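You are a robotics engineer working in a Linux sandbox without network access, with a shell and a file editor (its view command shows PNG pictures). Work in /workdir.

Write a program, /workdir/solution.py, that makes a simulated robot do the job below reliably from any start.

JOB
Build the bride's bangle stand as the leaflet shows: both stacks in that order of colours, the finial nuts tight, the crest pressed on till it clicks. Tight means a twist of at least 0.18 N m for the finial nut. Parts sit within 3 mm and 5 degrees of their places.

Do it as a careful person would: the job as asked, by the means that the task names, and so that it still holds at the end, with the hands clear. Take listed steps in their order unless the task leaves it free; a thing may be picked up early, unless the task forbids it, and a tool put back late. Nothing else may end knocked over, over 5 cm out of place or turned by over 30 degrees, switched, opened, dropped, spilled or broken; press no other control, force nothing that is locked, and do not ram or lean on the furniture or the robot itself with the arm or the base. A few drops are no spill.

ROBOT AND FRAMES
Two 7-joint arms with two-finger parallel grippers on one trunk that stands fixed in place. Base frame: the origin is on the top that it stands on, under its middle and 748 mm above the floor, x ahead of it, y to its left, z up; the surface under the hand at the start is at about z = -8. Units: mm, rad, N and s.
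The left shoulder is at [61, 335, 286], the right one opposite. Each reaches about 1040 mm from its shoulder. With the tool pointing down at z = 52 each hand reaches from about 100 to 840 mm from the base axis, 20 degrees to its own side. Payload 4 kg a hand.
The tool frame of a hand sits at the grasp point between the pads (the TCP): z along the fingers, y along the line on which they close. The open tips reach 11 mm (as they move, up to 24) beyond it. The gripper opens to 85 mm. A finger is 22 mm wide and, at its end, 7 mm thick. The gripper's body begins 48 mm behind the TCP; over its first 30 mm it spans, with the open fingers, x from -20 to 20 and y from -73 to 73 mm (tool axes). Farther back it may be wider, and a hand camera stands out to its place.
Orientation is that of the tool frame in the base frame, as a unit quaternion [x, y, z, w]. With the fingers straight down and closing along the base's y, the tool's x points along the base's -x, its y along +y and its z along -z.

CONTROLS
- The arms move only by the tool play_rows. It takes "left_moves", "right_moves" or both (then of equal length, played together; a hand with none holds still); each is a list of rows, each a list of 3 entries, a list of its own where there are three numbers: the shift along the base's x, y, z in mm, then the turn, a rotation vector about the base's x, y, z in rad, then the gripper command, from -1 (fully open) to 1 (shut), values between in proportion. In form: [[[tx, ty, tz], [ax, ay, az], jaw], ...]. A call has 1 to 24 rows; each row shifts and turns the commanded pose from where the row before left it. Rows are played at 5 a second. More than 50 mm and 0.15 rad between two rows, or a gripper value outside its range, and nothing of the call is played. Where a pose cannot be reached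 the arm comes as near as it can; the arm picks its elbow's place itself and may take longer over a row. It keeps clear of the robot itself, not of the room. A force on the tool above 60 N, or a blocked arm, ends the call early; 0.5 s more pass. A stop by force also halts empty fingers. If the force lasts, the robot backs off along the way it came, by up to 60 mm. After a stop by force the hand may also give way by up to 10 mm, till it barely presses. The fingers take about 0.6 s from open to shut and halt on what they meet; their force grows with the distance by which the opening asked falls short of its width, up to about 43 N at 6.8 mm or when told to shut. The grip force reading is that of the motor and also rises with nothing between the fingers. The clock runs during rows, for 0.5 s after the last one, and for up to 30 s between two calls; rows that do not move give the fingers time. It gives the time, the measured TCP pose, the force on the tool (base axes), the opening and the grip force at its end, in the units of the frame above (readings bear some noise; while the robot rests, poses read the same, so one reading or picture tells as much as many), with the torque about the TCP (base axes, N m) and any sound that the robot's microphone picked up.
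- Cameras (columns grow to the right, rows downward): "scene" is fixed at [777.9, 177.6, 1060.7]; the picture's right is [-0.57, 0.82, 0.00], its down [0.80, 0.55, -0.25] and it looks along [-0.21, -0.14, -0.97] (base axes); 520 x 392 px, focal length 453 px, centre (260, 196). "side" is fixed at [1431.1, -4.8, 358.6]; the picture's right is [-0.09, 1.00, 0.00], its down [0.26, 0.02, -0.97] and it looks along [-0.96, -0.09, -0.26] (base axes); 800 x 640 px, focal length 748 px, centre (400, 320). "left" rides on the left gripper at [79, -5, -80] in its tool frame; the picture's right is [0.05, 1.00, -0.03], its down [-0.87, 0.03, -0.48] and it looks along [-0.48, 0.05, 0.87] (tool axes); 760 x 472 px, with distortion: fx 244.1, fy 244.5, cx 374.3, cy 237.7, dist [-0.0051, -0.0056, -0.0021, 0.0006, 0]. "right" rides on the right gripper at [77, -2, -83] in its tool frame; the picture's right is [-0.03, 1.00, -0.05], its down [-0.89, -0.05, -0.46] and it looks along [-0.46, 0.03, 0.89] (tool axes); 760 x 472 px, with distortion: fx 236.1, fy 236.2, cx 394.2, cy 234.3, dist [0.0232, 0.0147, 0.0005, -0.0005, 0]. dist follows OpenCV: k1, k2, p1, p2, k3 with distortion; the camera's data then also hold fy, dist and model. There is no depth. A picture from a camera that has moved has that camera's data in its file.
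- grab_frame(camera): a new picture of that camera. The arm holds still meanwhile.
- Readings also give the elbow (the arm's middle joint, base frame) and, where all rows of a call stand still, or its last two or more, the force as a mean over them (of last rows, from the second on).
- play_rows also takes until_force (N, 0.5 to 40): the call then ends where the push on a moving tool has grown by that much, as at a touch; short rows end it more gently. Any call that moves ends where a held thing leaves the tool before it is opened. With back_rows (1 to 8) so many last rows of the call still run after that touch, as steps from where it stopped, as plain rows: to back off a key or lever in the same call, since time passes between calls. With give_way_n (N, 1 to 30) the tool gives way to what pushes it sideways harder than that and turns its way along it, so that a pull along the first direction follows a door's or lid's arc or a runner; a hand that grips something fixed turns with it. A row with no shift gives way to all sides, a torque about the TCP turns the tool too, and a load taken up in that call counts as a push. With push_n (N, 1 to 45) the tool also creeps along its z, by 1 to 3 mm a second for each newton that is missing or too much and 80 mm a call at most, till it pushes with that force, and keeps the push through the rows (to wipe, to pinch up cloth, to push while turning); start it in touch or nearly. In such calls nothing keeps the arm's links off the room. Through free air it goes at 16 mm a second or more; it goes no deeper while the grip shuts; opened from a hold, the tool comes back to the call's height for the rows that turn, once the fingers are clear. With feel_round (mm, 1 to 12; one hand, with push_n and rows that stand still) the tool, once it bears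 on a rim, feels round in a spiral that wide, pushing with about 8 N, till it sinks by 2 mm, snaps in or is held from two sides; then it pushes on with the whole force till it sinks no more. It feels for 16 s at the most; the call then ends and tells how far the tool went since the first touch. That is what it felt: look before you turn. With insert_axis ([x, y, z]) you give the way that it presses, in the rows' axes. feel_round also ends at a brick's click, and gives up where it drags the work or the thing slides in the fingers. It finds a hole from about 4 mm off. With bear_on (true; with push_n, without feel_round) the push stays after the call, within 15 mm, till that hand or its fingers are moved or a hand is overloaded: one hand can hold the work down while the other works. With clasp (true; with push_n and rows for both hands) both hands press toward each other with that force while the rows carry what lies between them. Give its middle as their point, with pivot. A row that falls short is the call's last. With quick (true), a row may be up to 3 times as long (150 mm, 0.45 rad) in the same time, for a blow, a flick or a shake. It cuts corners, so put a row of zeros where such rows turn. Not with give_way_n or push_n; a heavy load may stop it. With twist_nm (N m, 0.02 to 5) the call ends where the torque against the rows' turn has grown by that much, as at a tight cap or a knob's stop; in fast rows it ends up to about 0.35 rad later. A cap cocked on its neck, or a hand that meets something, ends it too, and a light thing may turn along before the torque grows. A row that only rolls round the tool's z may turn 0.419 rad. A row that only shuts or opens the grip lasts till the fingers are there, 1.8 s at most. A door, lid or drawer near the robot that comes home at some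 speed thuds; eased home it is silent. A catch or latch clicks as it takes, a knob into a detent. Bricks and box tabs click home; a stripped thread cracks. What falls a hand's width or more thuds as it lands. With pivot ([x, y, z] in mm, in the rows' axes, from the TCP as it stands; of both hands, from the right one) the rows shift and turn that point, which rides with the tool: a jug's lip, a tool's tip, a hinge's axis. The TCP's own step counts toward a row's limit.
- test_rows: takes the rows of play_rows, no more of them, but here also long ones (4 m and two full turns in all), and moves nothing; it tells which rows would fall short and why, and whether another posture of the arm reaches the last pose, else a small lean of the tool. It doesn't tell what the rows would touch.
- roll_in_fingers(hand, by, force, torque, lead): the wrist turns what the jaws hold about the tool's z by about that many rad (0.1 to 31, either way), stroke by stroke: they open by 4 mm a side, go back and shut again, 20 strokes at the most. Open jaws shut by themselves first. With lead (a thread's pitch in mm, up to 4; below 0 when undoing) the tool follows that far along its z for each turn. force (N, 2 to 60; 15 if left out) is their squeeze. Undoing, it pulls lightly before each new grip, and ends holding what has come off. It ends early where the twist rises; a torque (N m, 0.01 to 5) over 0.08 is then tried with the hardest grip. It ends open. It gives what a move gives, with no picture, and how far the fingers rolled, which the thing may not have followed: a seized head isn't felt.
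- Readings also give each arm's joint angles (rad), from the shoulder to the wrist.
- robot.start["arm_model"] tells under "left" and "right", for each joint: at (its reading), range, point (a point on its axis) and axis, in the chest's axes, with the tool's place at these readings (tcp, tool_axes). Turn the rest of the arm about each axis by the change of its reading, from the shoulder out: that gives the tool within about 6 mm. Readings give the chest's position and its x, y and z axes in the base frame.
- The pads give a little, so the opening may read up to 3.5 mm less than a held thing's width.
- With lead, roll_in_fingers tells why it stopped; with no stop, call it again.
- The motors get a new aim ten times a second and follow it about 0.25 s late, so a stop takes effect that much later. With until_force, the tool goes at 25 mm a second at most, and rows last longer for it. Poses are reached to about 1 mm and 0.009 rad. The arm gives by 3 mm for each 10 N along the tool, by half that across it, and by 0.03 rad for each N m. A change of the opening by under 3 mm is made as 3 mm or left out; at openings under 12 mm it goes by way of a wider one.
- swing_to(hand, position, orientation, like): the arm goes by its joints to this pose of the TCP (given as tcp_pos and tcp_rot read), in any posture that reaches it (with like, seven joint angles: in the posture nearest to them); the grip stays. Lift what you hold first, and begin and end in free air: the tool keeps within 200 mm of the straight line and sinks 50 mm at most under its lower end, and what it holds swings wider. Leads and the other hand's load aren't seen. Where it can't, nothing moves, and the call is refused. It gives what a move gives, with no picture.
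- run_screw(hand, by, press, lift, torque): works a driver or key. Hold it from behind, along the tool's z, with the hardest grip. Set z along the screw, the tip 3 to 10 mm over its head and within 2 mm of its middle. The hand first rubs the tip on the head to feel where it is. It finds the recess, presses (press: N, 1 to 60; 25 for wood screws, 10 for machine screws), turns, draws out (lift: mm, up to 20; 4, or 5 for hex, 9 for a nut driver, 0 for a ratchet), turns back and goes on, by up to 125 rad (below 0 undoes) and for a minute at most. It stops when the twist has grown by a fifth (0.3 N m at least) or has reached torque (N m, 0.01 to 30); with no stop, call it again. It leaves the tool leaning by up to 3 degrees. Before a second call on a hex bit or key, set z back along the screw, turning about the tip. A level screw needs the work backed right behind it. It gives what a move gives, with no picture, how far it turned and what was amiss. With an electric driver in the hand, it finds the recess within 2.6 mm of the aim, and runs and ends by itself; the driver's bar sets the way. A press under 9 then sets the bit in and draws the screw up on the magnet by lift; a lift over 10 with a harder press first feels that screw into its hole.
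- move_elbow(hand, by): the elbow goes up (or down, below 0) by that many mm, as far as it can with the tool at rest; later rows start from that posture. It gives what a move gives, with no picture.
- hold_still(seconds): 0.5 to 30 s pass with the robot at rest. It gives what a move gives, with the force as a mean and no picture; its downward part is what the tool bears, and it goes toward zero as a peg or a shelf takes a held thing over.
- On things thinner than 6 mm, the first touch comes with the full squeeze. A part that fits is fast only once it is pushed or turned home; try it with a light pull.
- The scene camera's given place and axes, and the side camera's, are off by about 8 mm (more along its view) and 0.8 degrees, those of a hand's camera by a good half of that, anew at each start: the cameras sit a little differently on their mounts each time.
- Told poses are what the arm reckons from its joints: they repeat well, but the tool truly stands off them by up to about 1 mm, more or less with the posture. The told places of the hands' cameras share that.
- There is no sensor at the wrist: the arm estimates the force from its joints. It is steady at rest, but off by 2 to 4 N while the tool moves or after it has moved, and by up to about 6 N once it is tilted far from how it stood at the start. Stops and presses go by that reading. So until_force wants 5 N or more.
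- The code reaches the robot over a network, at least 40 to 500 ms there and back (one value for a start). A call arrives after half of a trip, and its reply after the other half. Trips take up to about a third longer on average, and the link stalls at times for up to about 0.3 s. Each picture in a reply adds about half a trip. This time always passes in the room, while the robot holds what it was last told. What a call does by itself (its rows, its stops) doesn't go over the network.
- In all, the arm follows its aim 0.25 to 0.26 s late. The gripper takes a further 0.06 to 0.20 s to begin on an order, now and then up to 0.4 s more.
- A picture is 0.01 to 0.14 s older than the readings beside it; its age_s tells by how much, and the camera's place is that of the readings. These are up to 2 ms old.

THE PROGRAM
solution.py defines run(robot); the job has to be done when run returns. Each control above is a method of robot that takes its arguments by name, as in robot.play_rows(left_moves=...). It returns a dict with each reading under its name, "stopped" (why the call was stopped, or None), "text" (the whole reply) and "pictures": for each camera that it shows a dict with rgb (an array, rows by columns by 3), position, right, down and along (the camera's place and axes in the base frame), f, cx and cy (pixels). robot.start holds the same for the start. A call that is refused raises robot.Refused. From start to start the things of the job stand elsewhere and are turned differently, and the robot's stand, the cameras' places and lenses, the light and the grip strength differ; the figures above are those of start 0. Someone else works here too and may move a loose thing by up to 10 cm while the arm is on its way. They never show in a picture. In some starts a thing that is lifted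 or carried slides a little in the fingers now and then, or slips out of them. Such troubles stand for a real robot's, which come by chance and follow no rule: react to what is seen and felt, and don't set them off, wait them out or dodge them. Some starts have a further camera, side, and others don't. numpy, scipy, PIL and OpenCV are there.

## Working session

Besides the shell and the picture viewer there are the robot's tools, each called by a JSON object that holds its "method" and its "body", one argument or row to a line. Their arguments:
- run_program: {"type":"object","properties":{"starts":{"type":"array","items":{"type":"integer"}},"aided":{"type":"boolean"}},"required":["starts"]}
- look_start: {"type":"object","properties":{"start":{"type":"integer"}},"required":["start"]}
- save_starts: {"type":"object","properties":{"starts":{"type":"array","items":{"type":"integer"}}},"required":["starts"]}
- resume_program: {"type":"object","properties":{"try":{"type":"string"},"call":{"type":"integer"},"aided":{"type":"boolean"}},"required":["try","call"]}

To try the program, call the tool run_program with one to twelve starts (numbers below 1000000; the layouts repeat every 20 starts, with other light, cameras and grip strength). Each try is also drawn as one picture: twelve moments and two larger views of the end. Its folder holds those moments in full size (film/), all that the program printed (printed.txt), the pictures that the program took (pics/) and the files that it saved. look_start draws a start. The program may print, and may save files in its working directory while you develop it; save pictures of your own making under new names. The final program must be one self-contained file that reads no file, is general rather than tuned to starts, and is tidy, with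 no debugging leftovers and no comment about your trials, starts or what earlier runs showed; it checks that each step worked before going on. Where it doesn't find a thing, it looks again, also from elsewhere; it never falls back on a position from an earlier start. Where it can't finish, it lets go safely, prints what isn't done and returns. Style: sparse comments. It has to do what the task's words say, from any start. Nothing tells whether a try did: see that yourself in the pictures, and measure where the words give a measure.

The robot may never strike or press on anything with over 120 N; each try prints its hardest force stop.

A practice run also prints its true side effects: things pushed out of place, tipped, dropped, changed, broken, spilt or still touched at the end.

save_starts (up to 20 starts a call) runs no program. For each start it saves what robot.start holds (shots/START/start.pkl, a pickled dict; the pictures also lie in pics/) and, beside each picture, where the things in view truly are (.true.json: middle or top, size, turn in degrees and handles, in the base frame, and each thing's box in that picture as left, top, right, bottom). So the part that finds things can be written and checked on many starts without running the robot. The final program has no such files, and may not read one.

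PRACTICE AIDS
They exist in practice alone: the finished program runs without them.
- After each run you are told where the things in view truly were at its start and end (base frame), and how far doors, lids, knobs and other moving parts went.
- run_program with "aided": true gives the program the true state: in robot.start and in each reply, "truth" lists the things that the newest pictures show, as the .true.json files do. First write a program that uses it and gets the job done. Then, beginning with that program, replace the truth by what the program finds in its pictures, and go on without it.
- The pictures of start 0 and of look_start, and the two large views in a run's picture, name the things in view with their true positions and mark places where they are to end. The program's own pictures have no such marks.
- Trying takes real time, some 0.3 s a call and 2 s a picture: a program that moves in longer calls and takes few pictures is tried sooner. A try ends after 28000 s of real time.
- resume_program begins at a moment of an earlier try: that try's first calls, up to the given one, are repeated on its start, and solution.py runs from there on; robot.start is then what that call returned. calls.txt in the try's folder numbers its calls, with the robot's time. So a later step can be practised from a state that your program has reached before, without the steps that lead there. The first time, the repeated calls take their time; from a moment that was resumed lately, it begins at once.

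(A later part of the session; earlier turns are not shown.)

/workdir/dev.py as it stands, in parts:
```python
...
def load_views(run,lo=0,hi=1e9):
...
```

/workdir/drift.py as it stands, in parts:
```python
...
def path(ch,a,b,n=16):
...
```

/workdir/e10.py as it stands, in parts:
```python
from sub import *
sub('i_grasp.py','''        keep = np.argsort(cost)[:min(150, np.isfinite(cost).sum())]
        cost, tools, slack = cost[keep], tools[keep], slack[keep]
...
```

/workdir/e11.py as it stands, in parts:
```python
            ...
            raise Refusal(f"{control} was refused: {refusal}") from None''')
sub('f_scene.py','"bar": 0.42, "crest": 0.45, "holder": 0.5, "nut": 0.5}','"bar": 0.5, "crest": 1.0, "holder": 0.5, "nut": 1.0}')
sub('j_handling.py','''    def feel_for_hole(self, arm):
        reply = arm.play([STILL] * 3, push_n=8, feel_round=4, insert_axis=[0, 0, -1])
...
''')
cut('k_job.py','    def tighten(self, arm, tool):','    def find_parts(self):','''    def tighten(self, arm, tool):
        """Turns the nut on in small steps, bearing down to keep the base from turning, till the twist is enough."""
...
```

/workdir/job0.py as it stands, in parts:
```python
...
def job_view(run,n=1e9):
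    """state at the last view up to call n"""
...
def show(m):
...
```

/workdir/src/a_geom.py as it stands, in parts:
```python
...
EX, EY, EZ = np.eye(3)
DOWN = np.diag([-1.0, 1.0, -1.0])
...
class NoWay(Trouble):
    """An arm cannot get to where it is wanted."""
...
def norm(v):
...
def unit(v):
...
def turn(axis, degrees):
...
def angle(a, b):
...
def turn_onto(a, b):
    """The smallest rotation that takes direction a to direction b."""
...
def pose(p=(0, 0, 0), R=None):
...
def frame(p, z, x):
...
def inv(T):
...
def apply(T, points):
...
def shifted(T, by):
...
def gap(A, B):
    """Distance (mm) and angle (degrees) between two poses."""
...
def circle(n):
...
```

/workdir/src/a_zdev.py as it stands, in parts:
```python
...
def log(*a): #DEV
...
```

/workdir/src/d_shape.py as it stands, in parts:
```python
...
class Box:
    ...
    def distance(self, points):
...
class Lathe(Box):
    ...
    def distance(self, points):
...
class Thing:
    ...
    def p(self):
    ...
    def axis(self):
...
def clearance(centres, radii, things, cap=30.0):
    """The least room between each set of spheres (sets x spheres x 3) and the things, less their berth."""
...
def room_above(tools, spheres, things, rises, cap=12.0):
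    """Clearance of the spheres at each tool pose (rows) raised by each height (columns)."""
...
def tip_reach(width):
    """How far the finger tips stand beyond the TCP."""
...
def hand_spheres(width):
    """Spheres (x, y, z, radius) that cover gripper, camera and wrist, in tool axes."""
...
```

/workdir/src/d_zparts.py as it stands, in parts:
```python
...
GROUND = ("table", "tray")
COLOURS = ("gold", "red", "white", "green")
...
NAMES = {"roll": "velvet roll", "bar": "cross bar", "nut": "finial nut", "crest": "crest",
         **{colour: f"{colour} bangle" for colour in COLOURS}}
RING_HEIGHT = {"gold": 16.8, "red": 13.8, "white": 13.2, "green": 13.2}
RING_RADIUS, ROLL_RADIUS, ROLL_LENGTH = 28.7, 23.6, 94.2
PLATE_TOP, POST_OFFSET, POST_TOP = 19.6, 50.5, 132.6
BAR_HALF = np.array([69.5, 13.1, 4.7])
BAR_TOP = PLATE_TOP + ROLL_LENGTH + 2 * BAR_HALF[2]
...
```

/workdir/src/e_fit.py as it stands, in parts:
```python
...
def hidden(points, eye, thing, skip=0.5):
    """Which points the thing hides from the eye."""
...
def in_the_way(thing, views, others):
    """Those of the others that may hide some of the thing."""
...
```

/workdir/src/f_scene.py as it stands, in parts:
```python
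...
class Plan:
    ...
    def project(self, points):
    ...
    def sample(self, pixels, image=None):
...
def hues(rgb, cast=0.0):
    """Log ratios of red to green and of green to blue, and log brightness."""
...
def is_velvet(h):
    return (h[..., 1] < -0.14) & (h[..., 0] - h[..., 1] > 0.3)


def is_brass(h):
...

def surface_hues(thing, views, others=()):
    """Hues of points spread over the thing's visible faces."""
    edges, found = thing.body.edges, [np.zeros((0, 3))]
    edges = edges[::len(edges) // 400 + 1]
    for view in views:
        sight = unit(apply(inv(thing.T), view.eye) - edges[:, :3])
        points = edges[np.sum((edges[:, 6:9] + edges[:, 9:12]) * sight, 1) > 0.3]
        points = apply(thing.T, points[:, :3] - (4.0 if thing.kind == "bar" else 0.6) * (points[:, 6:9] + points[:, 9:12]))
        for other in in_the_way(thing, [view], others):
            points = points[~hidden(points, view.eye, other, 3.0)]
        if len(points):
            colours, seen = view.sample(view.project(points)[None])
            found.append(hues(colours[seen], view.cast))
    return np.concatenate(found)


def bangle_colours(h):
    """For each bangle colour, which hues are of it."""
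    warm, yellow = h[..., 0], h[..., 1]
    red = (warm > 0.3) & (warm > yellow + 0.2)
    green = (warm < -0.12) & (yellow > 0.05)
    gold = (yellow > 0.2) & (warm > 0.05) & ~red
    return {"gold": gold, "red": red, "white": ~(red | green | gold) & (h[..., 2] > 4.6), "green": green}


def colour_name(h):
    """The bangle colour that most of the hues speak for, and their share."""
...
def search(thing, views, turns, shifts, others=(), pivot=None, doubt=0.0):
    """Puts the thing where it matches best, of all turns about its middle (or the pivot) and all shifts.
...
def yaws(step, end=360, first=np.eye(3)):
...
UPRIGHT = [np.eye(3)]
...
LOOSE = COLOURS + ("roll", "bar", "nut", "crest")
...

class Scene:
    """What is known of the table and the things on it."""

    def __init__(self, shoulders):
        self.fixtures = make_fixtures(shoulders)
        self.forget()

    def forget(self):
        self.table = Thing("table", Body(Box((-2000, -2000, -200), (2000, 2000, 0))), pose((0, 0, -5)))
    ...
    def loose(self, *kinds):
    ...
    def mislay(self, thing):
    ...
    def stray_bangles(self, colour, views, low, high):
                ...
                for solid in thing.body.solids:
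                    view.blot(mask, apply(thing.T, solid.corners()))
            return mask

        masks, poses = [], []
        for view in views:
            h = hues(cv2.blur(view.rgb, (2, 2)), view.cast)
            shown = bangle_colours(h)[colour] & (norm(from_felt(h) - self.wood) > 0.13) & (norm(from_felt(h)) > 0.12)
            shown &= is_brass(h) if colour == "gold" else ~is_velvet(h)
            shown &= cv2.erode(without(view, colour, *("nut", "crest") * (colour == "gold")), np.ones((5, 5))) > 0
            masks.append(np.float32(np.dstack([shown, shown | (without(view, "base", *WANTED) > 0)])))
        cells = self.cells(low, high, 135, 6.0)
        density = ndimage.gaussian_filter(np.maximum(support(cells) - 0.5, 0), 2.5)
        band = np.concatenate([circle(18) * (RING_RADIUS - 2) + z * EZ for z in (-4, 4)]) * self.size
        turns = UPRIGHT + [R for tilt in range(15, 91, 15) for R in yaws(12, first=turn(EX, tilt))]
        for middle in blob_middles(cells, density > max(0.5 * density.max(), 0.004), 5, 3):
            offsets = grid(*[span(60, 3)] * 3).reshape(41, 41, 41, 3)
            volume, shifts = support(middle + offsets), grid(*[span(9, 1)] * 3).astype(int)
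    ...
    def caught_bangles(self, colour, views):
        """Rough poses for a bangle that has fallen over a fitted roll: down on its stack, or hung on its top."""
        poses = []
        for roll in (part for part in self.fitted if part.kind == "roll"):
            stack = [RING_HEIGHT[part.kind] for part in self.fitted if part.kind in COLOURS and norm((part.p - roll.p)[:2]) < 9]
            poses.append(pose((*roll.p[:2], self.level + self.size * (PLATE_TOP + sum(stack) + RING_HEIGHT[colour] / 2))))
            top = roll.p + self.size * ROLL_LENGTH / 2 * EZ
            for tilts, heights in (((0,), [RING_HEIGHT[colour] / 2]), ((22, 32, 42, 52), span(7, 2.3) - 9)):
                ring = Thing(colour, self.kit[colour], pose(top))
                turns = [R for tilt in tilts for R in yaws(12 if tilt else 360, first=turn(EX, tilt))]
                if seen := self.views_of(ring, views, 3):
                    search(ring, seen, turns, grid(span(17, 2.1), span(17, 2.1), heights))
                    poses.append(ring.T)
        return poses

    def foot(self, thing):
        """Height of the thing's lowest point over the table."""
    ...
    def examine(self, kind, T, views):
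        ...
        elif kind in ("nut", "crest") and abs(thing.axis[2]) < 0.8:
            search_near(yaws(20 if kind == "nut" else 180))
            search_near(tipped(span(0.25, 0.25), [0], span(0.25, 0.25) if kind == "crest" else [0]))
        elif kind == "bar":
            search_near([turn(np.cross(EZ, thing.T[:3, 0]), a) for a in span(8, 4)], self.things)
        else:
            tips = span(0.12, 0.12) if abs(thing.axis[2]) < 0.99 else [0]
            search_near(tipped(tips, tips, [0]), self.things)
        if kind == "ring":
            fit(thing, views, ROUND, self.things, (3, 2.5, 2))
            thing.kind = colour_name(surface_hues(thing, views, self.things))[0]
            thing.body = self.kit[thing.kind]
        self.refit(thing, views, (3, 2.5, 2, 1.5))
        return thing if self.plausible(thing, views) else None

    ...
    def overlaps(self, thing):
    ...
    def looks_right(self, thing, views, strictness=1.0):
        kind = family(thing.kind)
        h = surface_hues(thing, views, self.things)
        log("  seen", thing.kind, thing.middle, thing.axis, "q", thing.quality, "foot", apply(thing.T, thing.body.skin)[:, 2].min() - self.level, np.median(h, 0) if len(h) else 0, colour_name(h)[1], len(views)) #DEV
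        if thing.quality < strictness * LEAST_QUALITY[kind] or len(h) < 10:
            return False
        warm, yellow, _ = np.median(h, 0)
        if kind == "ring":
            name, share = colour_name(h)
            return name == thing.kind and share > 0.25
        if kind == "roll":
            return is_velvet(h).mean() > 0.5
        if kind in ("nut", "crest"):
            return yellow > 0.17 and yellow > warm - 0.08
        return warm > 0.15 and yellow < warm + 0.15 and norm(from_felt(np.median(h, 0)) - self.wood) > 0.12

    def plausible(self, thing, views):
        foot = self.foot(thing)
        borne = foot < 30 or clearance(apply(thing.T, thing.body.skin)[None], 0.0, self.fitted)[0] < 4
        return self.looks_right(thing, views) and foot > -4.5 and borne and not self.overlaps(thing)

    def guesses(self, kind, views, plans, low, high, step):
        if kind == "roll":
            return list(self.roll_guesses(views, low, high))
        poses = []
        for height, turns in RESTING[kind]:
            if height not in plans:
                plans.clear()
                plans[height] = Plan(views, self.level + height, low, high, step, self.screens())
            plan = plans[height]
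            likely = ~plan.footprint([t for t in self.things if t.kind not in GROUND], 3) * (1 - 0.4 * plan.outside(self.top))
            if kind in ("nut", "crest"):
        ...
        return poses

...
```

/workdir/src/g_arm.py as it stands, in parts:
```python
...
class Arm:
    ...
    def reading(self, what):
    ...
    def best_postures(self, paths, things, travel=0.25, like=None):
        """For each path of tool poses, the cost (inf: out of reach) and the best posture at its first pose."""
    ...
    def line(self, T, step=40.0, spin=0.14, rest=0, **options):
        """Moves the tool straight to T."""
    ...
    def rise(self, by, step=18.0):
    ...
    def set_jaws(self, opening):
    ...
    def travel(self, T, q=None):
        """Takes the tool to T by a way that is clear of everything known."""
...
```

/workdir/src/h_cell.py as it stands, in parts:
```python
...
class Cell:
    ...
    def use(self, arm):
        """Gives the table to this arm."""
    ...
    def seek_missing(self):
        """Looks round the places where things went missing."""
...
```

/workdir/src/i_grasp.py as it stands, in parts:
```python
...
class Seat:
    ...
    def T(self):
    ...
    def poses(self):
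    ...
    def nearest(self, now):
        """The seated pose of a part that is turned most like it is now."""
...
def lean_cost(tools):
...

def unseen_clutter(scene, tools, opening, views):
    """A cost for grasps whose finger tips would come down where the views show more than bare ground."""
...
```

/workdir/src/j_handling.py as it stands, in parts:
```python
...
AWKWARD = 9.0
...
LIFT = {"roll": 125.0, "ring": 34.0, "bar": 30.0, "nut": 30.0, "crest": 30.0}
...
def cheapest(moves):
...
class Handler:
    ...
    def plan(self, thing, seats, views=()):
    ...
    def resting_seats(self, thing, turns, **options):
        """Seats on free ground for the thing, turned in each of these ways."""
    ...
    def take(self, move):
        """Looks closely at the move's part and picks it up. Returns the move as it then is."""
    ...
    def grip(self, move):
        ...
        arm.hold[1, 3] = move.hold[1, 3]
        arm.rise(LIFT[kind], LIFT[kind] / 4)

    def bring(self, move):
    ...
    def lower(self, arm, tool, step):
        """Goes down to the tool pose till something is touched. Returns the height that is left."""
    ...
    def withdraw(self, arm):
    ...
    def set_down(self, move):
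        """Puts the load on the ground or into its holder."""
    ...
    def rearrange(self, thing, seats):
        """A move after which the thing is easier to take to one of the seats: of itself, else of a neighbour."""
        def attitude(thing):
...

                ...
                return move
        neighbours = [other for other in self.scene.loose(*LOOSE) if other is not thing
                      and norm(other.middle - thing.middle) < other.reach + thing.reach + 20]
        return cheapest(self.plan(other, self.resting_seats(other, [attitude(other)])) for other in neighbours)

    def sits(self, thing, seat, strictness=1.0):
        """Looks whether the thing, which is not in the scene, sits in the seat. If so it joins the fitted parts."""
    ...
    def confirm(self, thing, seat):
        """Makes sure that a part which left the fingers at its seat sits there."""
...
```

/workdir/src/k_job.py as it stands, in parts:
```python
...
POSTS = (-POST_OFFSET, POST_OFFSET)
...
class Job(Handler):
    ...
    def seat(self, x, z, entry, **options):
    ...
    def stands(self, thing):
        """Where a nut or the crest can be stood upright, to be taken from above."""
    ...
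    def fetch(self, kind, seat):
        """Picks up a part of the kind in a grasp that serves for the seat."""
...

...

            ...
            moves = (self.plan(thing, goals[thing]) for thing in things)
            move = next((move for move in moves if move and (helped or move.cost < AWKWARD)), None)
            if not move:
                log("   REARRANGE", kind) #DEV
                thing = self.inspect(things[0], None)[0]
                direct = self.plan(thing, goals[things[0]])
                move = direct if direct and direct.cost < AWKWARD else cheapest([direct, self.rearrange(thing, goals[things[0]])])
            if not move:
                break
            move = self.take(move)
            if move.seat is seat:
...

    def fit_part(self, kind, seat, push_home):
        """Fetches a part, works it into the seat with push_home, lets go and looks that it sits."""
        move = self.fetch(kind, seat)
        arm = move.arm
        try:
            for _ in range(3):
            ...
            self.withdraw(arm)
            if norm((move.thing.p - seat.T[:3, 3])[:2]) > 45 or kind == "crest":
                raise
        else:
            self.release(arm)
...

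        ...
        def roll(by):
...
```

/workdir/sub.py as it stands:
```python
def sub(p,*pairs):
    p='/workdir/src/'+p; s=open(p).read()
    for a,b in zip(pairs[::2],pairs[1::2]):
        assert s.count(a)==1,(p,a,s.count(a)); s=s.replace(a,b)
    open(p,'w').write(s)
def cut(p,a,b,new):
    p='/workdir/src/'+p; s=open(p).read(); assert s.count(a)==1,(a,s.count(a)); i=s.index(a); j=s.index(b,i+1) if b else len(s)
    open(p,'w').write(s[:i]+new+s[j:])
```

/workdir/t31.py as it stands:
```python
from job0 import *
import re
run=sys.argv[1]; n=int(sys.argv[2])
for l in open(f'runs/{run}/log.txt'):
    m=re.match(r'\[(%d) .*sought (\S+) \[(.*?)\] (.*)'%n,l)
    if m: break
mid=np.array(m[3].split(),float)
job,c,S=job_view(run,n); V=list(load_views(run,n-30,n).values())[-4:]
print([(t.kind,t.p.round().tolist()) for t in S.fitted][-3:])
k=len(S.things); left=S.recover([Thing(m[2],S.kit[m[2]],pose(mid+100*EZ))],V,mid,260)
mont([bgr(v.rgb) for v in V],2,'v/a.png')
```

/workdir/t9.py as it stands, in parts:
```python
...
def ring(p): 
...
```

```bash
cd /workdir && python3 - <<'E'
import re,glob,numpy as np,collections
out=[]
for f in glob.glob('runs/01[3456]*/log.txt'):
    L=open(f).read().splitlines()
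    for i,l in enumerate(L[:-2]):
        if ' sits ' in l:
            m=re.search(r'seen gold \[(.*?)\].* q ([\d.]+) foot \S+ \[(.*?)\] (\S+) (\d)',L[i+1])
            if m and 'checkpoint' in L[i+2]: out.append((float(m[2]),float(m[4]),f[5:16],l.split()[0][1:],round(float(m[1].split()[2])),m[3],m[5]))
out.sort()
print(np.percentile([o[0] for o in out if o[4]<50],[0,10,50,90]),np.percentile([o[0] for o in out if o[4]>50],[0,10,50,90]))
for o in out:
    if o[0]<0.43 or o[1]<0.6: print(o)
E
python3 lg.py 016_start25 700 760 | cut -c1-130 | head -40
```

```text
[0.36  0.387 0.47  0.52 ] [0.57 0.58 0.63 0.66]
(0.36, 0.8, '016_start22', '326', 19, '0.27 0.51 4.17', '3')
(0.37, 0.73, '015_start56', '168', 29, '0.28 0.45 4.09', '2')
(0.38, 0.64, '013_start47', '163', 25, '0.36 0.57 4.17', '1')
(0.38, 0.78, '013_start45', '398', 20, '0.46 0.64 4.02', '3')
(0.38, 0.91, '016_start26', '270', 19, '0.35 0.5  4.24', '1')
(0.39, 0.3, '013_start48', '163', 18, '0.21 0.35 4.35', '1')
(0.39, 0.74, '016_start28', '370', 19, '0.28 0.4  4.22', '1')
(0.4, 0.95, '015_start59', '195', 27, '0.28 0.74 4.2 ', '1')
(0.42, 0.78, '015_start56', '190', 29, '0.3  0.4  4.17', '1')
(0.42, 0.86, '016_start28', '344', 19, '0.36 0.46 4.27', '1')
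(0.49, 0.28, '013_start49', '199', 24, '0.26 0.33 4.27', '1')
(0.49, 0.46, '013_start48', '192', 18, '0.21 0.4  4.49', '1')
(0.51, 0.31, '013_start49', '175', 24, '0.3  0.34 4.16', '1')
700 grip gold 58.85 59.2 39.2 [0.14 0.06 0.7] [-0.2 -0.1 4.1]
705 hold gold 0.65 [0.62 0.01 -0.05] [-0.01 -0.82 -0.01] 0.65 [1.11 -0.04 -0.6] [0.03 -0.28 0.01] 
707 DROP gold [443.5, 114.6, 171.6]
   SLIPPED [442.65 112.59 156.03]
711 sits 0.29 [-0.08 -0.07 0.19] 1.45
   seen gold [443.43 112.75 97.57] [0.02 -0.02 1.] q 0.29 foot 92.09 [0.17 -0.27 3.88] 0.22 1
714 sits 0.35 [0.22 -0.41 0.2] 0.74
   seen gold [443.73 112.41 97.58] [0.01 0.01 1.] q 0.35 foot 92.44 [0.19 -0.28 3.83] 0.27 2
717 sits 0.39 [0.13 -0.31 0.32] 2.98
   seen gold [443.64 112.51 97.7] [0.05 0.01 1.] q 0.39 foot 91.59 [0.2 -0.28 3.88] 0.28 3
725 base 0.54 [-0.69 0.42 -0.22] 0.06
727 sits 0.34 [-0.81 -0.05 0.36] 0.94
   seen gold [442. 113.13 97.53] [-0.02 0. 1.] q 0.34 foot 92.29 [0.17 -0.19 4.08] 0.22 1
730 sits 0.4 [-0.82 -0.28 -0.28] 3.81
   seen gold [442. 112.89 96.89] [-0.07 0.01 1.] q 0.4 foot 90.24 [0.2 -0.26 3.93] 0.24 2
733 sits 0.35 [0.02 -0.21 -0.68] 0.38
   seen gold [442.83 112.96 96.48] [-0.01 0. 1.] q 0.35 foot 91.52 [0.19 -0.25 3.88] 0.28 3
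745 seen white [446.6 114.95 164.5] [0. -0. 1.] q 0.12 foot 161.56 [-0.02 -0.1 4.7] 0.49 2
   seen gold [493.85 175.21 3.56] [0. -0. 1.] q 0.46 foot -1.22 [0.29 0.6 4.67] 0.94 3
   seen gold [495.62 186.17 21.86] [-0. 0. 1.] q 0.32 foot 17.08 [0.22 0.5 4.71] 0.74 3
   seen gold [505.79 179.61 14.32] [0. -0. 1.] q 0.29 foot 9.54 [0.12 0.47 4.67] 0.77 3
   stray gold [452.23 23.16 84.33] [0.18 0.85 0.5] 0.64 0.08
   stray gold [530.02 193.27 76.4] [-0.35 -0.79 0.5] 0.59 0.08
   stray gold [381.34 -22.8 115.91] [0.96 0.1 0.26] 0.62 0.08
   seen gold [458.45 22.12 71.21] [0.07 0.88 0.46] q 0.39 foot 48.29 [0.07 0.34 4.84] 0.51 3
   seen gold [532.87 196.42 69.68] [-0.26 -0.84 0.48] q 0.19 foot 46.94 [0.06 0.35 4.68] 0.53 4
   sought gold [442.65 112.59 6.17] not found
748 sits 0.24 [0.39 0.14 -0.18] 0.07
   seen gold [443.21 113.31 96.99] [-0. 0. 1.] q 0.24 foot 92.18 [0.22 -0.32 3.95] 0.29 1
750 sits 0.34 [-0.09 0.1 0.54] 2.02
   seen gold [442.72 113.28 97.71] [-0.02 0.03 1.] q 0.34 foot 91.95 [0.21 -0.31 3.95] 0.29 2
753 sits 0.43 [-0.14 -0.35 -0.28] 4.4
   seen gold [442.67 112.83 96.88] [-0.08 -0.01 1.] q 0.43 foot 90.06 [0.21 -0.3 3.93] 0.28 3
   TROUBLE does not sit in its place") <run_path>.Trouble: the gold bangle does not sit in its place 
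754 wide search gold
```

```bash
cd /workdir && python3 - <<'E'
from sub import *
sub('f_scene.py','''    return (h[..., 1] < -0.14) & (h[..., 0] - h[..., 1] > 0.3)
''','''    warm, yellow = h[..., 0], h[..., 1]
    return (yellow < -0.14) & (warm - yellow > 0.3) & (warm + yellow < 0.25)
''','''    red = (warm > 0.3) & (warm > yellow + 0.2)
''','''    red = (warm > 0.3) & (warm > yellow + 0.2) & ~is_velvet(h)
''','''            shown &= is_brass(h) if colour == "gold" else ~is_velvet(h)
''','''            shown &= is_brass(h) | (colour != "gold")
''','''            return name == thing.kind and share > 0.25
''','''            wall = hues_at(thing, self.size * RING_RADIUS * circle(60), circle(60), views, self.things)
            log("     bare", is_velvet(wall).sum(), len(wall)) if is_velvet(wall).any() else 0 #DEV
            return name == thing.kind and share > 0.25 and is_velvet(wall).sum() <= 0.4 * len(wall)
''')
cut('f_scene.py','def surface_hues(','def bangle_colours','''def hues_at(thing, spots, normals, views, others):
    """Hues of the spots on the thing, from each view that they face and that shows them."""
    found = [np.zeros((0, 3))]
    for view in views:
        points = apply(thing.T, spots[np.sum(normals * unit(apply(inv(thing.T), view.eye) - spots), 1) > 0.3])
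        for other in in_the_way(thing, [view], others):
            points = points[~hidden(points, view.eye, other, 3.0)]
        if len(points):
            colours, seen = view.sample(view.project(points)[None])
            found.append(hues(colours[seen], view.cast))
    return np.concatenate(found)


def surface_hues(thing, views, others):
    """Hues of spots spread over the thing's visible faces."""
    edges = thing.body.edges[::len(thing.body.edges) // 400 + 1]
    normals = edges[:, 6:9] + edges[:, 9:12]
    return hues_at(thing, edges[:, :3] - (4.0 if thing.kind == "bar" else 0.6) * normals, normals, views, others)


''')
cut('f_scene.py','    def plausible(self','    def guesses(','''    def is_caught(self, thing):
        """Whether a loose thing hangs or lies on the fitted parts."""
        return self.foot(thing) > 12 and clearance(apply(thing.T, thing.body.skin)[None], 0.0, self.fitted)[0] < 4

    def plausible(self, thing, views):
        caught = self.is_caught(thing)
        return (self.looks_right(thing, views, 1.3 if caught else 1.0) and (caught or -4.5 < self.foot(thing) < 30)
                and not self.overlaps(thing))

''')
E
grep -n "surface_hues" src/*.py | cut -c1-120
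cat > t33.py <<'E'
# replays ring 'sits' checks
from job0 import *
import re,io
from dev import _D
for run in sorted(os.path.basename(r) for a in sys.argv[1:] for r in glob.glob('runs/'+a+'*')):
    L=open(f'runs/{run}/log.txt').read().splitlines(); out=[]; AV=load_views(run,100)
    for i,l in enumerate(L[:-2]):
        m=' sits ' in l and re.search(r'\[(\d+) .*seen (gold|red|white|green) \[(.*?)\].* q ([\d.]+) foot \S+ \[(.*?)\] (\S+) (\d)',L[i+1])
        if not m: continue
        n=int(m[1]); job,c,S=job_view(run,n-1); V=[v for k,v in AV.items() if k<=n][-int(m[7]):]
        t=Thing(m[2],S.kit[m[2]],pose(np.array(m[3].split(),float)),quality=float(m[4]))
        S.things=[o for o in S.things if not(o.kind==t.kind and norm(o.p-t.p)<5)]
        w=hues_at(t,S.size*RING_RADIUS*circle(60),circle(60),V,S.things); nm,sh=colour_name(surface_hues(t,V,S.things))
        out.append(f"{m[2][:2]}{'+' if 'checkpoint' in L[i+2] else '-'}{is_velvet(w).sum()}/{len(w)}"+('' if nm==t.kind and sh>.25 else 'x'))
    print(run[-2:],*out,flush=True)
E
timeout 570 python3 t33.py 016 013_start48 013_start49
```

```text
src/f_scene.py:114:def surface_hues(thing, views, others):
src/f_scene.py:567:            thing.kind = colour_name(surface_hues(thing, views, self.things))[0]
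src/f_scene.py:607:        h = surface_hues(thing, views, self.things)
48 go+0/13 go+0/12 re+0/12 re+0/12 wh+0/14 wh+0/15 gr+0/14 gr+0/14
49 go+0/15 go+0/15 re+1/11 re+0/14 wh+0/15 wh+0/15 gr+0/13 gr+0/13 re+0/14 re+0/14 go+0/14 go+0/14
20 go+0/15 go+0/14 re+0/14 re-3/15x re-4/31x re-5/47x re-0/14x re-0/30x re-2/46x re+0/14 wh-0/15x wh-0/30x wh-1/45x wh-2/15x wh-13/30x wh-26/45x wh+0/14 wh+0/15 gr+0/16 gr+0/15 re+0/14 re+0/17 go+0/15 go-4/15x go-19/34x go-30/49x go-7/15x go-12/31x go-19/46x go+0/14
22 go-0/16 go-0/32 go+0/45 go+0/15 re+0/15 re+0/14 wh+0/13 wh+0/14 gr+0/14 gr+0/15 re+0/15 re+0/14
23
24
25 go+0/18 go+0/13 re+0/14 re+0/14 wh-10/14x wh-12/30x wh-20/46x wh-6/16x wh-10/30x wh-22/49x wh+0/15 wh+0/11 gr+0/12 gr+0/14 re+0/16 re+0/16 go+0/15 go-8/14x go-17/30x go-29/46x go-9/14x go-20/30x go-26/46x go-14/19x go-27/36x go-38/52x go+0/14
26 go-0/15 go-0/29 go-0/46 go-0/15 go-0/32 go-0/46 go+0/18 go+0/16 re+0/15 re+0/17 wh+0/15 wh+0/16 gr+0/14 gr+0/14 re+0/15 re-0/15x re-0/32x re-0/49x re-0/16x re-0/33x re-0/47 re-0/11x re-0/27x re-0/43x
27 go+1/9 go+0/13 re+0/13 re+0/15 wh+0/12 wh-0/14x wh-7/29x wh-18/45x wh-11/16x wh-11/31x wh-12/46x wh+0/14 gr+0/16 gr+0/15 re+0/14 re+0/17 go+0/17 go+0/14
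28 go-0/13 go-0/27 go-0/42 go-0/17 go-0/30 go-0/43 go+0/20 go+0/14 re+0/12 re+0/15 wh+0/14 wh+0/15 gr+0/16 gr+0/14 re+0/15 re+0/17 go+0/15 go+0/14
29 go+0/9 go+0/16 re+0/13 re+0/14 wh+0/14 wh+0/13 gr+0/11 gr+0/16 re+0/15 re+0/13 go+0/15 go+0/16
32 go+0/14 go-0/12 go-0/28 go+0/44 re+0/12 re+0/15 wh+0/15 wh+0/13 gr+0/15 gr+0/14 re+0/16 re+0/15 go+0/17 go+0/15
```

```bash
cd /workdir && sed -i 's/{is_velvet(w).sum()}\/{len(w)}/{round(10*bangle_colours(w)[t.kind].mean())}/' t33.py && timeout 570 python3 t33.py 016 013_start4 015
```

```text
40 go+4 go+3 re+10 re+9 wh+6 wh+6 gr+8 gr+9 re+9 re+10 go+8 go+8
41 go+6 go+6 re+8 re+9 wh+10 wh+9 gr+6 gr+7 re+9 re+9 go+7 go+8
44 wh+10 wh+6
45 go-10 go-10 go-9 go-8 go-9 go+8 go+1 re-1x re-1x re-1x re-2x re-1x re-1x re-3x re-1x re-1x
46
47 go+9 go+5 re+9 re+9 wh+10 wh+7 gr+7 gr+8 re+10 re+9 go+9 go+8
48 go+2 go+3 re+10 re+10 wh+9 wh+10 gr+7 gr+8
49 go+0 go+1 re+9 re+9 wh+7 wh+9 gr+9 gr+9 re+9 re+9 go+6 go+7
50 go+8 go-10 go+8 re+10 re+9 wh+0 wh+10 gr+9 gr+9 re+9 re+8 go+9 go+9
51 go+2 go+8 re+9 re+9 wh+4 wh+7 gr+6 gr+7 re+10 re+7 go+7 go+7
52 go+7 go+3 re+9 re+9 wh+9 wh+1 gr+9 gr+8 re+9 re+10 go+8 go+8
53 go+0 go-6 go+2 re+10 re+10 wh+1 wh+1 gr+8 gr+8 re+8 re+10 go+7 go+6
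54 go+6 go+6 re+10 re+9 wh+7 wh+7 gr+10 gr+7 re+9 re+8 go+8 go+9
55 go+4 go+4 re+9 re+10 wh+10 wh+10 gr+8 gr+8 re+9 re+9 go+8 go+9
56 go-7 go+4 go+2 re+9 re+9 wh+8 wh+8 gr+8 gr+9 re+9 re+10 go+7 go+8
57 go-10 go+6 go-10 go+9 re+10 re+10 wh+4 wh+4 gr+7 gr+7 re+9 re+8 go+7 go+9
58 go+5 go+7 re+10 re+9 wh+9 wh+2 gr+9 gr+9 re+10 re+9 go+9 go+9
59 go+8 go+7 re+8 re+9 wh-0x wh+1 wh-0x wh+1x gr+7 gr+7 re+10 re+9 go+8 go+8
20 go+7 go+6 re+9 re-0x re-0x re-0x re-0x re-0x re-0x re+10 wh-0x wh-0x wh-0x wh-0x wh-0x wh-0x wh+10 wh+9 gr+8 gr+7 re+9 re+8 go+7 go-0x go-0x go-0x go-0x go-0x go-0x go+8
22 go-9 go-8 go+8 go+8 re+10 re+10 wh+4 wh+5 gr+6 gr+8 re+9 re+10
23
24
25 go+7 go+6 re+9 re+9 wh-0x wh-0x wh-0x wh-0x wh-0x wh-0x wh+9 wh+8 gr+9 gr+8 re+10 re+9 go+8 go-0x go-0x go-0x go-0x go-0x go-0x go-0x go-0x go-0x go+8
26 go-10 go-7 go-7 go-1 go-3 go-4 go+10 go+8 re+10 re+10 wh+2 wh+8 gr+6 gr+9 re+10 re-0x re-0x re-0x re-2x re-1x re-4 re-0x re-0x re-0x
27 go+7 go+5 re+10 re+7 wh+1 wh-0x wh-0x wh-0x wh-0x wh-0x wh-0x wh+9 gr+7 gr+7 re+7 re+9 go+8 go+9
28 go-10 go-8 go-8 go-5 go-7 go-6 go+4 go+2 re+10 re+10 wh+3 wh+8 gr+8 gr+10 re+8 re+8 go+8 go+8
29 go+6 go+6 re+8 re+10 wh+10 wh+8 gr+10 gr+8 re+8 re+9 go+8 go+9
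32 go+9 go-9 go-9 go+9 re+6 re+7 wh+5 wh+3 gr+7 gr+9 re+5 re+6 go+9 go+9
```

```bash
cd /workdir && python3 - <<'E'
s=open('t33.py').read()
s=s.replace("S.size*RING_RADIUS*circle(60)","S.size*ROLL_RADIUS*circle(60)").replace("        out.append(","        ALL.append((t.kind,'checkpoint' in L[i+2],run[-2:],n,np.median(w,0),bangle_colours(w)[t.kind].mean(),t.quality,nm==t.kind and sh>.25,t.p[2]))\n        out.append(").replace("for run in","ALL=[]\nfor run in",1).replace("    print(run[-2:],*out,flush=True)","pickle.dump(ALL,open('t33.pkl','wb'))")
open('t34.py','w').write(s)
E
timeout 570 python3 t34.py 016 013_start4 015; python3 - <<'E'
import pickle,numpy as np
np.set_printoptions(precision=2,suppress=True,linewidth=200)
A=pickle.load(open('/workdir/t33.pkl','rb'))
for k in ('gold','red','white','green'):
    h=np.array([np.append(a[4],a[5]) for a in A if a[0]==k and a[1]]); print(k,len(h),'min',h.min(0),'max',h.max(0),np.percentile(h,5,0))
for a in A:
    if not a[1]: print(a[0][:2],a[2],a[3],a[4],'%.1f'%a[5],a[6],'OK' if a[7] else '',end=' | ')
E
```

```text
gold 88 min [0.05 0.27 3.65 0.53] max [0.54 1.37 5.49 1.  ] [0.14 0.38 3.94 0.67]
red 89 min [ 0.49 -0.37  3.56  0.67] max [1.14 0.46 4.73 1.  ] [ 0.57 -0.28  3.62  0.75]
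white 48 min [-0.    0.02  4.58  0.  ] max [0.11 0.19 5.4  1.  ] [0.   0.05 4.65 0.55]
green 46 min [-0.74  0.16  4.07  0.69] max [-0.25  0.54  5.15  1.  ] [-0.7   0.22  4.16  0.76]
go 45 345 [0.07 0.02 3.63] 0.1 0.19 OK | go 45 348 [0.33 0.38 4.07] 0.5 0.3 OK | go 45 351 [0.14 0.19 3.79] 0.5 0.27 OK | go 45 392 [0.34 0.83 4.09] 1.0 0.23 OK | go 45 395 [0.52 0.69 4.05] 1.0 0.3 OK | re 45 454 [0.49 0.77 3.98] 0.1 0.35  | re 45 457 [0.44 0.76 4.15] 0.1 0.43  | re 45 459 [0.45 0.59 4.1 ] 0.2 0.48  | re 45 498 [0.45 0.69 4.15] 0.0 0.39  | re 45 501 [0.42 0.75 4.33] 0.0 0.44  | re 45 504 [0.52 0.78 4.21] 0.0 0.48  | re 45 574 [0.44 0.58 4.14] 0.0 0.39  | re 45 577 [0.49 0.66 4.18] 0.1 0.44  | re 45 580 [0.5  0.77 4.15] 0.0 0.45  | go 50 204 [0.32 0.64 3.91] 1.0 0.32 OK | go 53 194 [0.53 0.38 3.88] 0.6 0.34 OK | go 56 165 [0.17 0.17 3.92] 0.3 0.35 OK | go 57 174 [0.58 0.44 3.92] 0.7 0.3 OK | go 57 204 [0.57 0.38 3.81] 0.7 0.32 OK | wh 59 291 [0.07 0.14 4.61] 0.5 0.59  | wh 59 358 [0.1  0.22 4.52] 0.1 0.59  | re 20 314 [ 0.18 -0.31  3.87] 0.0 0.32  | re 20 316 [ 0.17 -0.28  3.75] 0.0 0.37  | re 20 319 [ 0.17 -0.24  3.73] 0.0 0.38  | re 20 328 [ 0.14 -0.26  3.7 ] 0.0 0.34  | re 20 331 [ 0.17 -0.22  3.73] 0.0 0.38  | re 20 334 [ 0.17 -0.24  3.75] 0.0 0.38  | wh 20 387 [ 0.21 -0.27  3.76] 0.0 0.26  | wh 20 389 [ 0.2  -0.26  3.73] 0.0 0.23  | wh 20 392 [ 0.19 -0.26  3.76] 0.0 0.28  | wh 20 402 [ 0.18 -0.36  3.92] 0.0 0.3  | wh 20 405 [ 0.21 -0.41  3.99] 0.0 0.33  | wh 20 408 [ 0.21 -0.4   3.97] 0.0 0.37  | go 20 682 [ 0.21 -0.26  3.7 ] 0.0 0.28  | go 20 685 [ 0.22 -0.26  3.73] 0.0 0.35  | go 20 688 [ 0.22 -0.27  3.79] 0.0 0.37  | go 20 698 [ 0.23 -0.29  3.79] 0.0 0.32  | go 20 701 [ 0.23 -0.27  3.79] 0.0 0.35  | go 20 704 [ 0.22 -0.27  3.79] 0.0 0.39  | go 22 319 [0.45 0.7  3.98] 1.0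 0.28 OK | go 22 322 [0.31 0.66 4.45] 0.9 0.31 OK | wh 25 425 [ 0.21 -0.42  3.98] 0.0 0.32  | wh 25 428 [ 0.2  -0.37  3.91] 0.0 0.32  | wh 25 431 [ 0.21 -0.37  3.83] 0.0 0.34  | wh 25 442 [ 0.21 -0.34  3.72] 0.0 0.26  | wh 25 445 [ 0.2  -0.34  3.75] 0.0 0.33  | wh 25 448 [ 0.2  -0.34  3.72] 0.0 0.33  | go 25 711 [ 0.17 -0.39  3.82] 0.0 0.29  | go 25 714 [ 0.18 -0.35  3.78] 0.0 0.35  | go 25 717 [ 0.22 -0.36  3.78] 0.0 0.39  | go 25 727 [ 0.19 -0.41  3.88] 0.0 0.34  | go 25 730 [ 0.21 -0.38  3.79] 0.0 0.4  | go 25 733 [ 0.22 -0.36  3.78] 0.0 0.35  | go 25 748 [ 0.21 -0.41  3.8 ] 0.0 0.24  | go 25 750 [ 0.21 -0.42  3.91] 0.0 0.34  | go 25 753 [ 0.21 -0.39  3.83] 0.0 0.43  | go 26 208 [ 0.07 -0.2   3.72] 0.0 0.08 OK | go 26 211 [ 0.09 -0.2   3.68] 0.0 0.11 OK | go 26 214 [ 0.09 -0.17  3.65] 0.0 0.1 OK | go 26 224 [ 0.09 -0.17  3.75] 0.0 0.13 OK | go 26 227 [ 0.08 -0.19  3.81] 0.0 0.12 OK | go 26 230 [ 0.09 -0.2   3.81] 0.0 0.11 OK | re 26 514 [ 0.11 -0.23  3.78] 0.0 0.21  | re 26 517 [ 0.12 -0.24  3.85] 0.0 0.27  | re 26 520 [ 0.13 -0.23  3.81] 0.0 0.29  | re 26 530 [ 0.3  -0.06  3.88] 0.5 0.3  | re 26 533 [ 0.15 -0.17  3.71] 0.2 0.33  | re 26 536 [ 0.13 -0.14  3.67] 0.2 0.42 OK | re 26 553 [ 0.1  -0.17  3.68] 0.0 0.22  | re 26 556 [ 0.11 -0.17  3.75] 0.2 0.29  | re 26 559 [ 0.1  -0.2   3.75] 0.1 0.31  | wh 27 348 [ 0.15 -0.24  3.5 ] 0.0 0.36  | wh 27 351 [ 0.18 -0.33  3.74] 0.0 0.37  | wh 27 353 [ 0.18 -0.32  3.73] 0.0 0.38  | wh 27 365 [ 0.22 -0.32  3.77] 0.0 0.24  | wh 27 368 [ 0.18 -0.3   3.75] 0.0 0.31  | wh 27 371 [ 0.17 -0.3   3.7 ] 0.0 0.28  | go 28 246 [ 0.14 -0.18  3.83] 0.0 0.13 OK | go 28 249 [ 0.13 -0.16  3.81] 0.0 0.15 OK | go 28 252 [ 0.12 -0.17  3.77] 0.0 0.17 OK | go 28 263 [ 0.12 -0.15  3.76] 0.0 0.1 OK | go 28 266 [ 0.13 -0.16  3.77] 0.0 0.12 OK | go 28 269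 [ 0.1  -0.16  3.75] 0.0 0.11 OK | go 32 340 [0.19 0.7  4.35] 1.0 0.33 OK | go 32 343 [0.38 0.83 4.22] 1.0 0.36 OK | 
```

```bash
cd /workdir && python3 - <<'E'
from sub import *
sub('f_scene.py','''        if kind == "ring":
            name, share = colour_name(h)
            wall = hues_at(thing, self.size * RING_RADIUS * circle(60), circle(60), views, self.things)
            log("     bare", is_velvet(wall).sum(), len(wall)) if is_velvet(wall).any() else 0 #DEV
            return name == thing.kind and share > 0.25 and is_velvet(wall).sum() <= 0.4 * len(wall)
''','''        if kind == "ring" and any(thing in self.stack(roll, [thing]) for roll in self.fitted_rolls()):
            covering = hues_at(thing, self.size * ROLL_RADIUS * circle(60), circle(60), views, self.things)
            return bangle_colours(covering, lit=4.25)[thing.kind].sum() > 0.45 * max(len(covering), 8)
        if kind == "ring":
            name, share = colour_name(h)
            return name == thing.kind and share > 0.25 and (thing.quality > 0.53 or not self.is_caught(thing))
''','''def bangle_colours(h):
    """For each bangle colour, which hues are of it."""''','''def bangle_colours(h, lit=4.6):
    """For each bangle colour, which hues are of it. White is brighter than lit."""''','(h[..., 2] > 4.6)','(h[..., 2] > lit)',
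'''        caught = self.is_caught(thing)
        return (self.looks_right(thing, views, 1.3 if caught else 1.0) and (caught or -4.5 < self.foot(thing) < 30)
                and not self.overlaps(thing))
''','''        return self.looks_right(thing, views) and (-4.5 < self.foot(thing) < 30 or self.is_caught(thing)) and not self.overlaps(thing)
''','''        for roll in (part for part in self.fitted if part.kind == "roll"):
            stack = [RING_HEIGHT[part.kind] for part in self.fitted if part.kind in COLOURS and norm((part.p - roll.p)[:2]) < 9]
            poses.append(pose((*roll.p[:2], self.level + self.size * (PLATE_TOP + sum(stack) + RING_HEIGHT[colour] / 2))))
''','''        for roll in (part for part in self.fitted if part.kind == "roll"):
            stack = sum(RING_HEIGHT[part.kind] for part in self.fitted if encircles(part, roll))
            poses.append(pose((*roll.p[:2], self.level + self.size * (PLATE_TOP + stack + RING_HEIGHT[colour] / 2))))
''','''any(thing in self.stack(roll, [thing]) for roll in self.fitted_rolls())''','''any(encircles(thing, part) for part in self.fitted)''','''        if kind == "ring" and any(encircles''','''        if any(encircles''',
'''class Scene:''','''def encircles(ring, roll):
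    return ring.kind in COLOURS and roll.kind == "roll" and norm((ring.p - roll.p)[:2]) < 5 and abs(ring.axis[2]) > 0.99


class Scene:''')
E
for a in "016_start22 429" "016_start22 664" "016_start26 550" ; do python3 t31.py $a 2>&1| cut -c10-150 | tail -n +2 | grep -v "q 0.[012]"; echo; done
```

```text
   seen white [698.68 213.73   6.84] [-0.  0.  1.] q 0.83 foot 8.02 [0.05 0.09 5.22] 0.69 2
   seen gold [495.96 109.18   9.24] [-0. -0.  1.] q 0.76 foot 8.61 [0.24 0.62 4.58] 0.88 4
   seen white [588.1  251.56   7.41] [ 0. -0.  1.] q 0.78 foot 8.59 [0.05 0.08 5.18] 0.66 2
   seen red [ 546.8  -120.18   35.36] [-0. -0.  1.] q 0.64 foot 36.24 [ 0.94 -0.19  3.97] 0.98 3
   seen gold [454.12 -91.98  27.71] [ 0. -0.  1.] q 0.34 foot 27.08 [0.29 0.53 4.18] 0.76 2
    stray red [571.69 -78.72  41.15] [-0.21 -0.98  0.  ] 0.5 0.06
    stray red [647.35  15.69   5.7 ] [ 0.11 -0.24  0.97] 0.81 0.06
    stray red [557.12 -77.89  42.48] [0.41 0.91 0.  ] 0.46 0.06
   seen gold [572.75 -75.23  30.8 ] [-0.29 -0.95  0.12] q 0.34 foot 9.74 [0.32 0.26 4.45] 0.58 3
   seen red [646.67  17.22   3.88] [ 0.12 -0.11  0.99] q 0.76 foot 0.42 [ 1.01 -0.15  4.01] 0.96 4

   seen gold [ 548.89 -119.62   91.57] [ 0. -0.  1.] q 0.7 foot 90.93 [0.31 0.77 4.45] 0.97 2
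   seen gold [ 549.86 -126.05   98.28] [-0. -0.  1.] q 0.39 foot 97.65 [0.25 0.42 4.41] 0.55 2
   seen red [448.88 -92.38  90.36] [-0.  0.  1.] q 0.38 foot 91.23 [ 0.21 -0.21  3.79] 0.34 4
   seen red [452.74 -93.49  85.1 ] [ 0.11 -0.33  0.94] q 0.45 foot 76.89 [ 0.56 -0.18  3.87] 0.57 4

   seen red [502.29   7.87  88.35] [0.03 0.15 0.99] q 0.36 foot 86.8 [ 0.19 -0.04  3.89] 0.33 4
   seen gold [407.9  208.88   8.84] [ 0. -0.  1.] q 0.77 foot 9.77 [0.18 0.39 4.45] 0.89 4
   seen gold [407.9  208.89   8.84] [ 0. -0.  1.] q 0.77 foot 9.77 [0.18 0.39 4.45] 0.89 4
   seen red [488.73 -93.29  74.94] [0. 0. 1.] q 0.73 foot 77.38 [0.69 0.08 4.08] 0.96 4
   seen red [484.26 -95.55  85.88] [-0.12 -0.03  0.99] q 0.5 foot 85.13 [0.4  0.05 4.02] 0.53 4
   seen green [499.09   7.69  61.14] [-0. -0.  1.] q 0.73 foot 63.87 [-0.27  0.24  4.47] 0.69 4
   seen red [504.75  13.43 101.49] [0.08 0.12 0.99] q 0.38 foot 100.0 [0.21 0.1  4.15] 0.36 4
   seen red [506.38  13.36  97.2 ] [0.53 0.46 0.71] q 0.76 foot 83.46 [0.73 0.11 4.07] 0.96 4
```

```bash
cd /workdir && python3 - <<'E'
from sub import *
sub('f_scene.py','thing.quality > 0.53 or','thing.quality > 0.56 or')
sub('j_handling.py','''        arm.rise(LIFT[kind], LIFT[kind] / 4)
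''','''        lift = max(LIFT[kind], self.scene.is_caught(thing) * (self.scene.size * POST_TOP + 12 - self.scene.foot(thing)))
        arm.rise(lift, lift / 4)
''','''        neighbours = [other for other in self.scene.loose(*LOOSE) if other is not thing
                      and norm(other.middle - thing.middle) < other.reach + thing.reach + 20]
        return cheapest(self.plan(other, self.resting_seats(other, [attitude(other)])) for other in neighbours)
''','''        if move := self.plan(thing, self.resting_seats(thing, [thing.T[:3, :3]])):
            return move
        neighbours = [other for other in self.scene.loose(*LOOSE) if other is not thing
                      and norm(other.middle - thing.middle) < other.reach + thing.reach + 20]
        return cheapest(self.plan(other, self.resting_seats(other, [attitude(other)])) for other in neighbours)

    def drag_clear(self, thing):
        """Draws a thing that cannot be grasped into the open, under the shut finger tips."""
        arm, tool, q, shift = plan_drag(self.cell, thing)
        log("   DRAG", thing.kind, thing.middle, shift, angle(tool[:3, 2], -EZ)) #DEV
        self.cell.use(arm)
        arm.set_jaws(0)
        arm.travel(shifted(tool, 50 * EZ), q)
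        if self.lower(arm, shifted(tool, -4 * EZ), 2.5) < 14:
            arm.line(shifted(arm.T, -1.5 * EZ))
            arm.line(shifted(arm.T, shift), step=5, until_force=25)
            log("   dragged", arm.reading("wrist_force")) #DEV
            thing.T = shifted(thing.T, shift)
        self.withdraw(arm)
        arm.opening = 60.0
        self.scene.mislay(thing)
''')
sub('i_grasp.py','''def unseen_clutter(''','''def plan_drag(cell, thing):
    """The arm, the tool pose and posture that touch the thing from above, and the shift that draws it into the open."""
    others = [other for other in cell.scene.things if other is not thing]
    solid = [other for other in others if other.kind not in GROUND]
    skin, shifts = apply(thing.T, thing.body.skin), np.concatenate([far * circle(36) for far in (35, 70, 105)])
    for other, share in itertools.product(others, (0.2, 0.4, 0.7, 1.0)):
        room = clearance(skin + share * np.vstack([np.zeros(3), shifts])[:, None], 0.0, [other])
        shifts = shifts[room[1:] > min(room[0], 2) - 1.5]
    openness = clearance(thing.middle + shifts[:, None] + np.outer([0, 50, 100], EZ), 0.0, solid, 120.0) - 0.1 * norm(shifts)
    plumb = thing.middle + np.outer(np.arange(60, 0, -1), EZ)
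    spot = plumb[np.argmax(np.append(thing.distance(plumb[:-1] + 5 * EZ) < 5, True))]
    leans = UPRIGHT + yaws(90, first=turn(EX, 22))
    tools = np.array([pose(spot, turn_onto(EZ, lean[:, 2]) @ R) for lean in leans for R in yaws(15, first=DOWN)]) @ pose(-tip_reach(0) * EZ)
    for shift, arm in itertools.product(shifts[np.argsort(-openness)[:20]], sorted(cell.arms, key=lambda arm: arm is not cell.active)):
        paths = np.stack([shifted(tools, way) for way in (50 * EZ, 20 * EZ, 0 * EZ, shift / 2, shift)], 1)
        room = room_above(paths.reshape(-1, 4, 4), hand_spheres(0), solid, [0]).reshape(len(tools), -1).min(1)
        cost, q = arm.best_postures(paths, others)
        cost += np.where(room > 2, 4 * lean_cost(tools) - room / 3, np.inf)
        if np.isfinite(cost.min()):
            return arm, tools[cost.argmin()], q[cost.argmin()], shift
    raise NoWay(f"the {NAMES[thing.kind]} cannot be reached")


def unseen_clutter(''')
sub('k_job.py','''            move = next((move for move in moves if move and (helped or move.cost < AWKWARD)), None)''','''            move = next((move for move in moves if move and (helped or move.cost < AWKWARD or scene.is_caught(move.thing))), None)''',
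'''            if not move:
                break
            move = self.take(move)
            if move.seat is seat:
                return move
            self.set_down(move)
            self.cell.seek_missing()
''','''            if not move:
                self.drag_clear(thing)
            elif (move := self.take(move)).seat is seat:
                return move
            else:
                self.set_down(move)
            self.cell.seek_missing()
''','''        move = self.fetch(kind, seat)
        arm = move.arm
''','''        for thing in self.scene.loose(kind):
            if kind != "crest" and max(gap(thing.T, seat.nearest(thing.T))) < 3:
                return self.confirm(thing, seat)
        move = self.fetch(kind, seat)
        arm = move.arm
''','''            if norm((move.thing.p - seat.T[:3, 3])[:2]) > 45 or kind == "crest":
                raise
''','''            miss = norm((move.thing.p - seat.T[:3, 3])[:2])
            if kind == "crest" or miss > 150 or (miss > 45 and not self.sits(move.thing, seat)):
                raise
''')
E
cat > t35.py <<'E'
from job0 import *
for n,kind in ((29,'bar'),(20,'crest'),(24,'roll')):
    job,c,S=job_view(f'016_start{n}'); thing=S.loose(kind)[0]; print('=====',n,thing.p,thing.axis); t0=time.time()
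    seats=job.stands(thing) if kind=='crest' else [job.seat(0, BAR_TOP - BAR_HALF[2], POST_TOP - PLATE_TOP - ROLL_LENGTH, pitch=180)] if kind=='bar' else [job.seat(POSTS[1], PLATE_TOP + ROLL_LENGTH / 2, POST_TOP - PLATE_TOP)]
    m=job.rearrange(thing,seats); show(m)
    if m: thing.T=m.leave@m.hold
    else:
        arm,tool,q,shift=plan_drag(c,thing); print('drag',arm.name,tool[:3,3],angle(tool[:3,2],-EZ),shift); thing.T=shifted(thing.T,shift)
    show(job.plan(thing,seats)); show(job.rearrange(thing,seats)); print(time.time()-t0)
for n,call,kind,p,ax,layer in ((26,550,'red',(506.38,13.36,97.2),(0.53,0.46,0.71),4),(23,327,'gold',(444.28,93.61,98.92),(0.23,0.61,0.76),0)):
    job,c,S=job_view(f'016_start{n}',call); thing=Thing(kind,S.kit[kind],frame(np.array(p),np.array(ax),EX)); S.things.append(thing); print('=====',n,S.is_caught(thing))
    floor = PLATE_TOP + sum(RING_HEIGHT[b] for b in job.order[:layer])
    for x in POSTS: show(job.plan(thing,[job.seat(x, floor + RING_HEIGHT[kind] / 2, POST_TOP - floor, slide=60.0)]))
    for x in POSTS:
        thing.T=job.seat(x, floor + RING_HEIGHT[kind] / 2, 0).T; show(job.plan(thing,[job.seat(-x, floor + RING_HEIGHT[kind] / 2, POST_TOP - floor, slide=60.0)]))
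E
python3 t35.py
```

```text
===== 29 [457.66  88.62   0.48] [-0.  0. -1.]
bar left cost 3.17 slack 15.0 take [447.12  87.    20.54] [ 0.15 -0.99 -0.  ] 0 leave [ 267.35 -164.04   27.81] 0 topples False
None
bar right cost 6.75 slack 15.0 take [ 285.08 -177.05   27.65] [0.59 0.81 0.  ] 50 leave [ 296.3  -277.19   71.18] 68 topples True
7.397463321685791
===== 20 [ 411.57 -191.88    1.23] [-0.03 -0.99 -0.11]
None
drag left [ 411.06 -202.3    23.45] 21.999999999999996 [104.6    9.15   0.  ]
None
crest right cost 5.51 slack 15.0 take [ 516.18 -182.35   19.84] [-1.    0.03  0.  ] 7 leave [314.92 186.73  27.75] 9 topples False
23.121323823928833
===== 24 [316.94  43.62  16.67] [ 0.16  0.99 -0.  ]
NoneTraceback (most recent call last):
  File "/workdir/t35.py", line 8, in <module>
    arm,tool,q,shift=plan_drag(c,thing); print('drag',arm.name,tool[:3,3],angle(tool[:3,2],-EZ),shift); thing.T=shifted(thing.T,shift)
                     ~~~~~~~~~^^^^^^^^^
  File "/workdir/src/i_grasp.py", line 210, in plan_drag
    raise NoWay(f"the {NAMES[thing.kind]} cannot be reached")
dev.NoWay: the velvet roll cannot be reached
```

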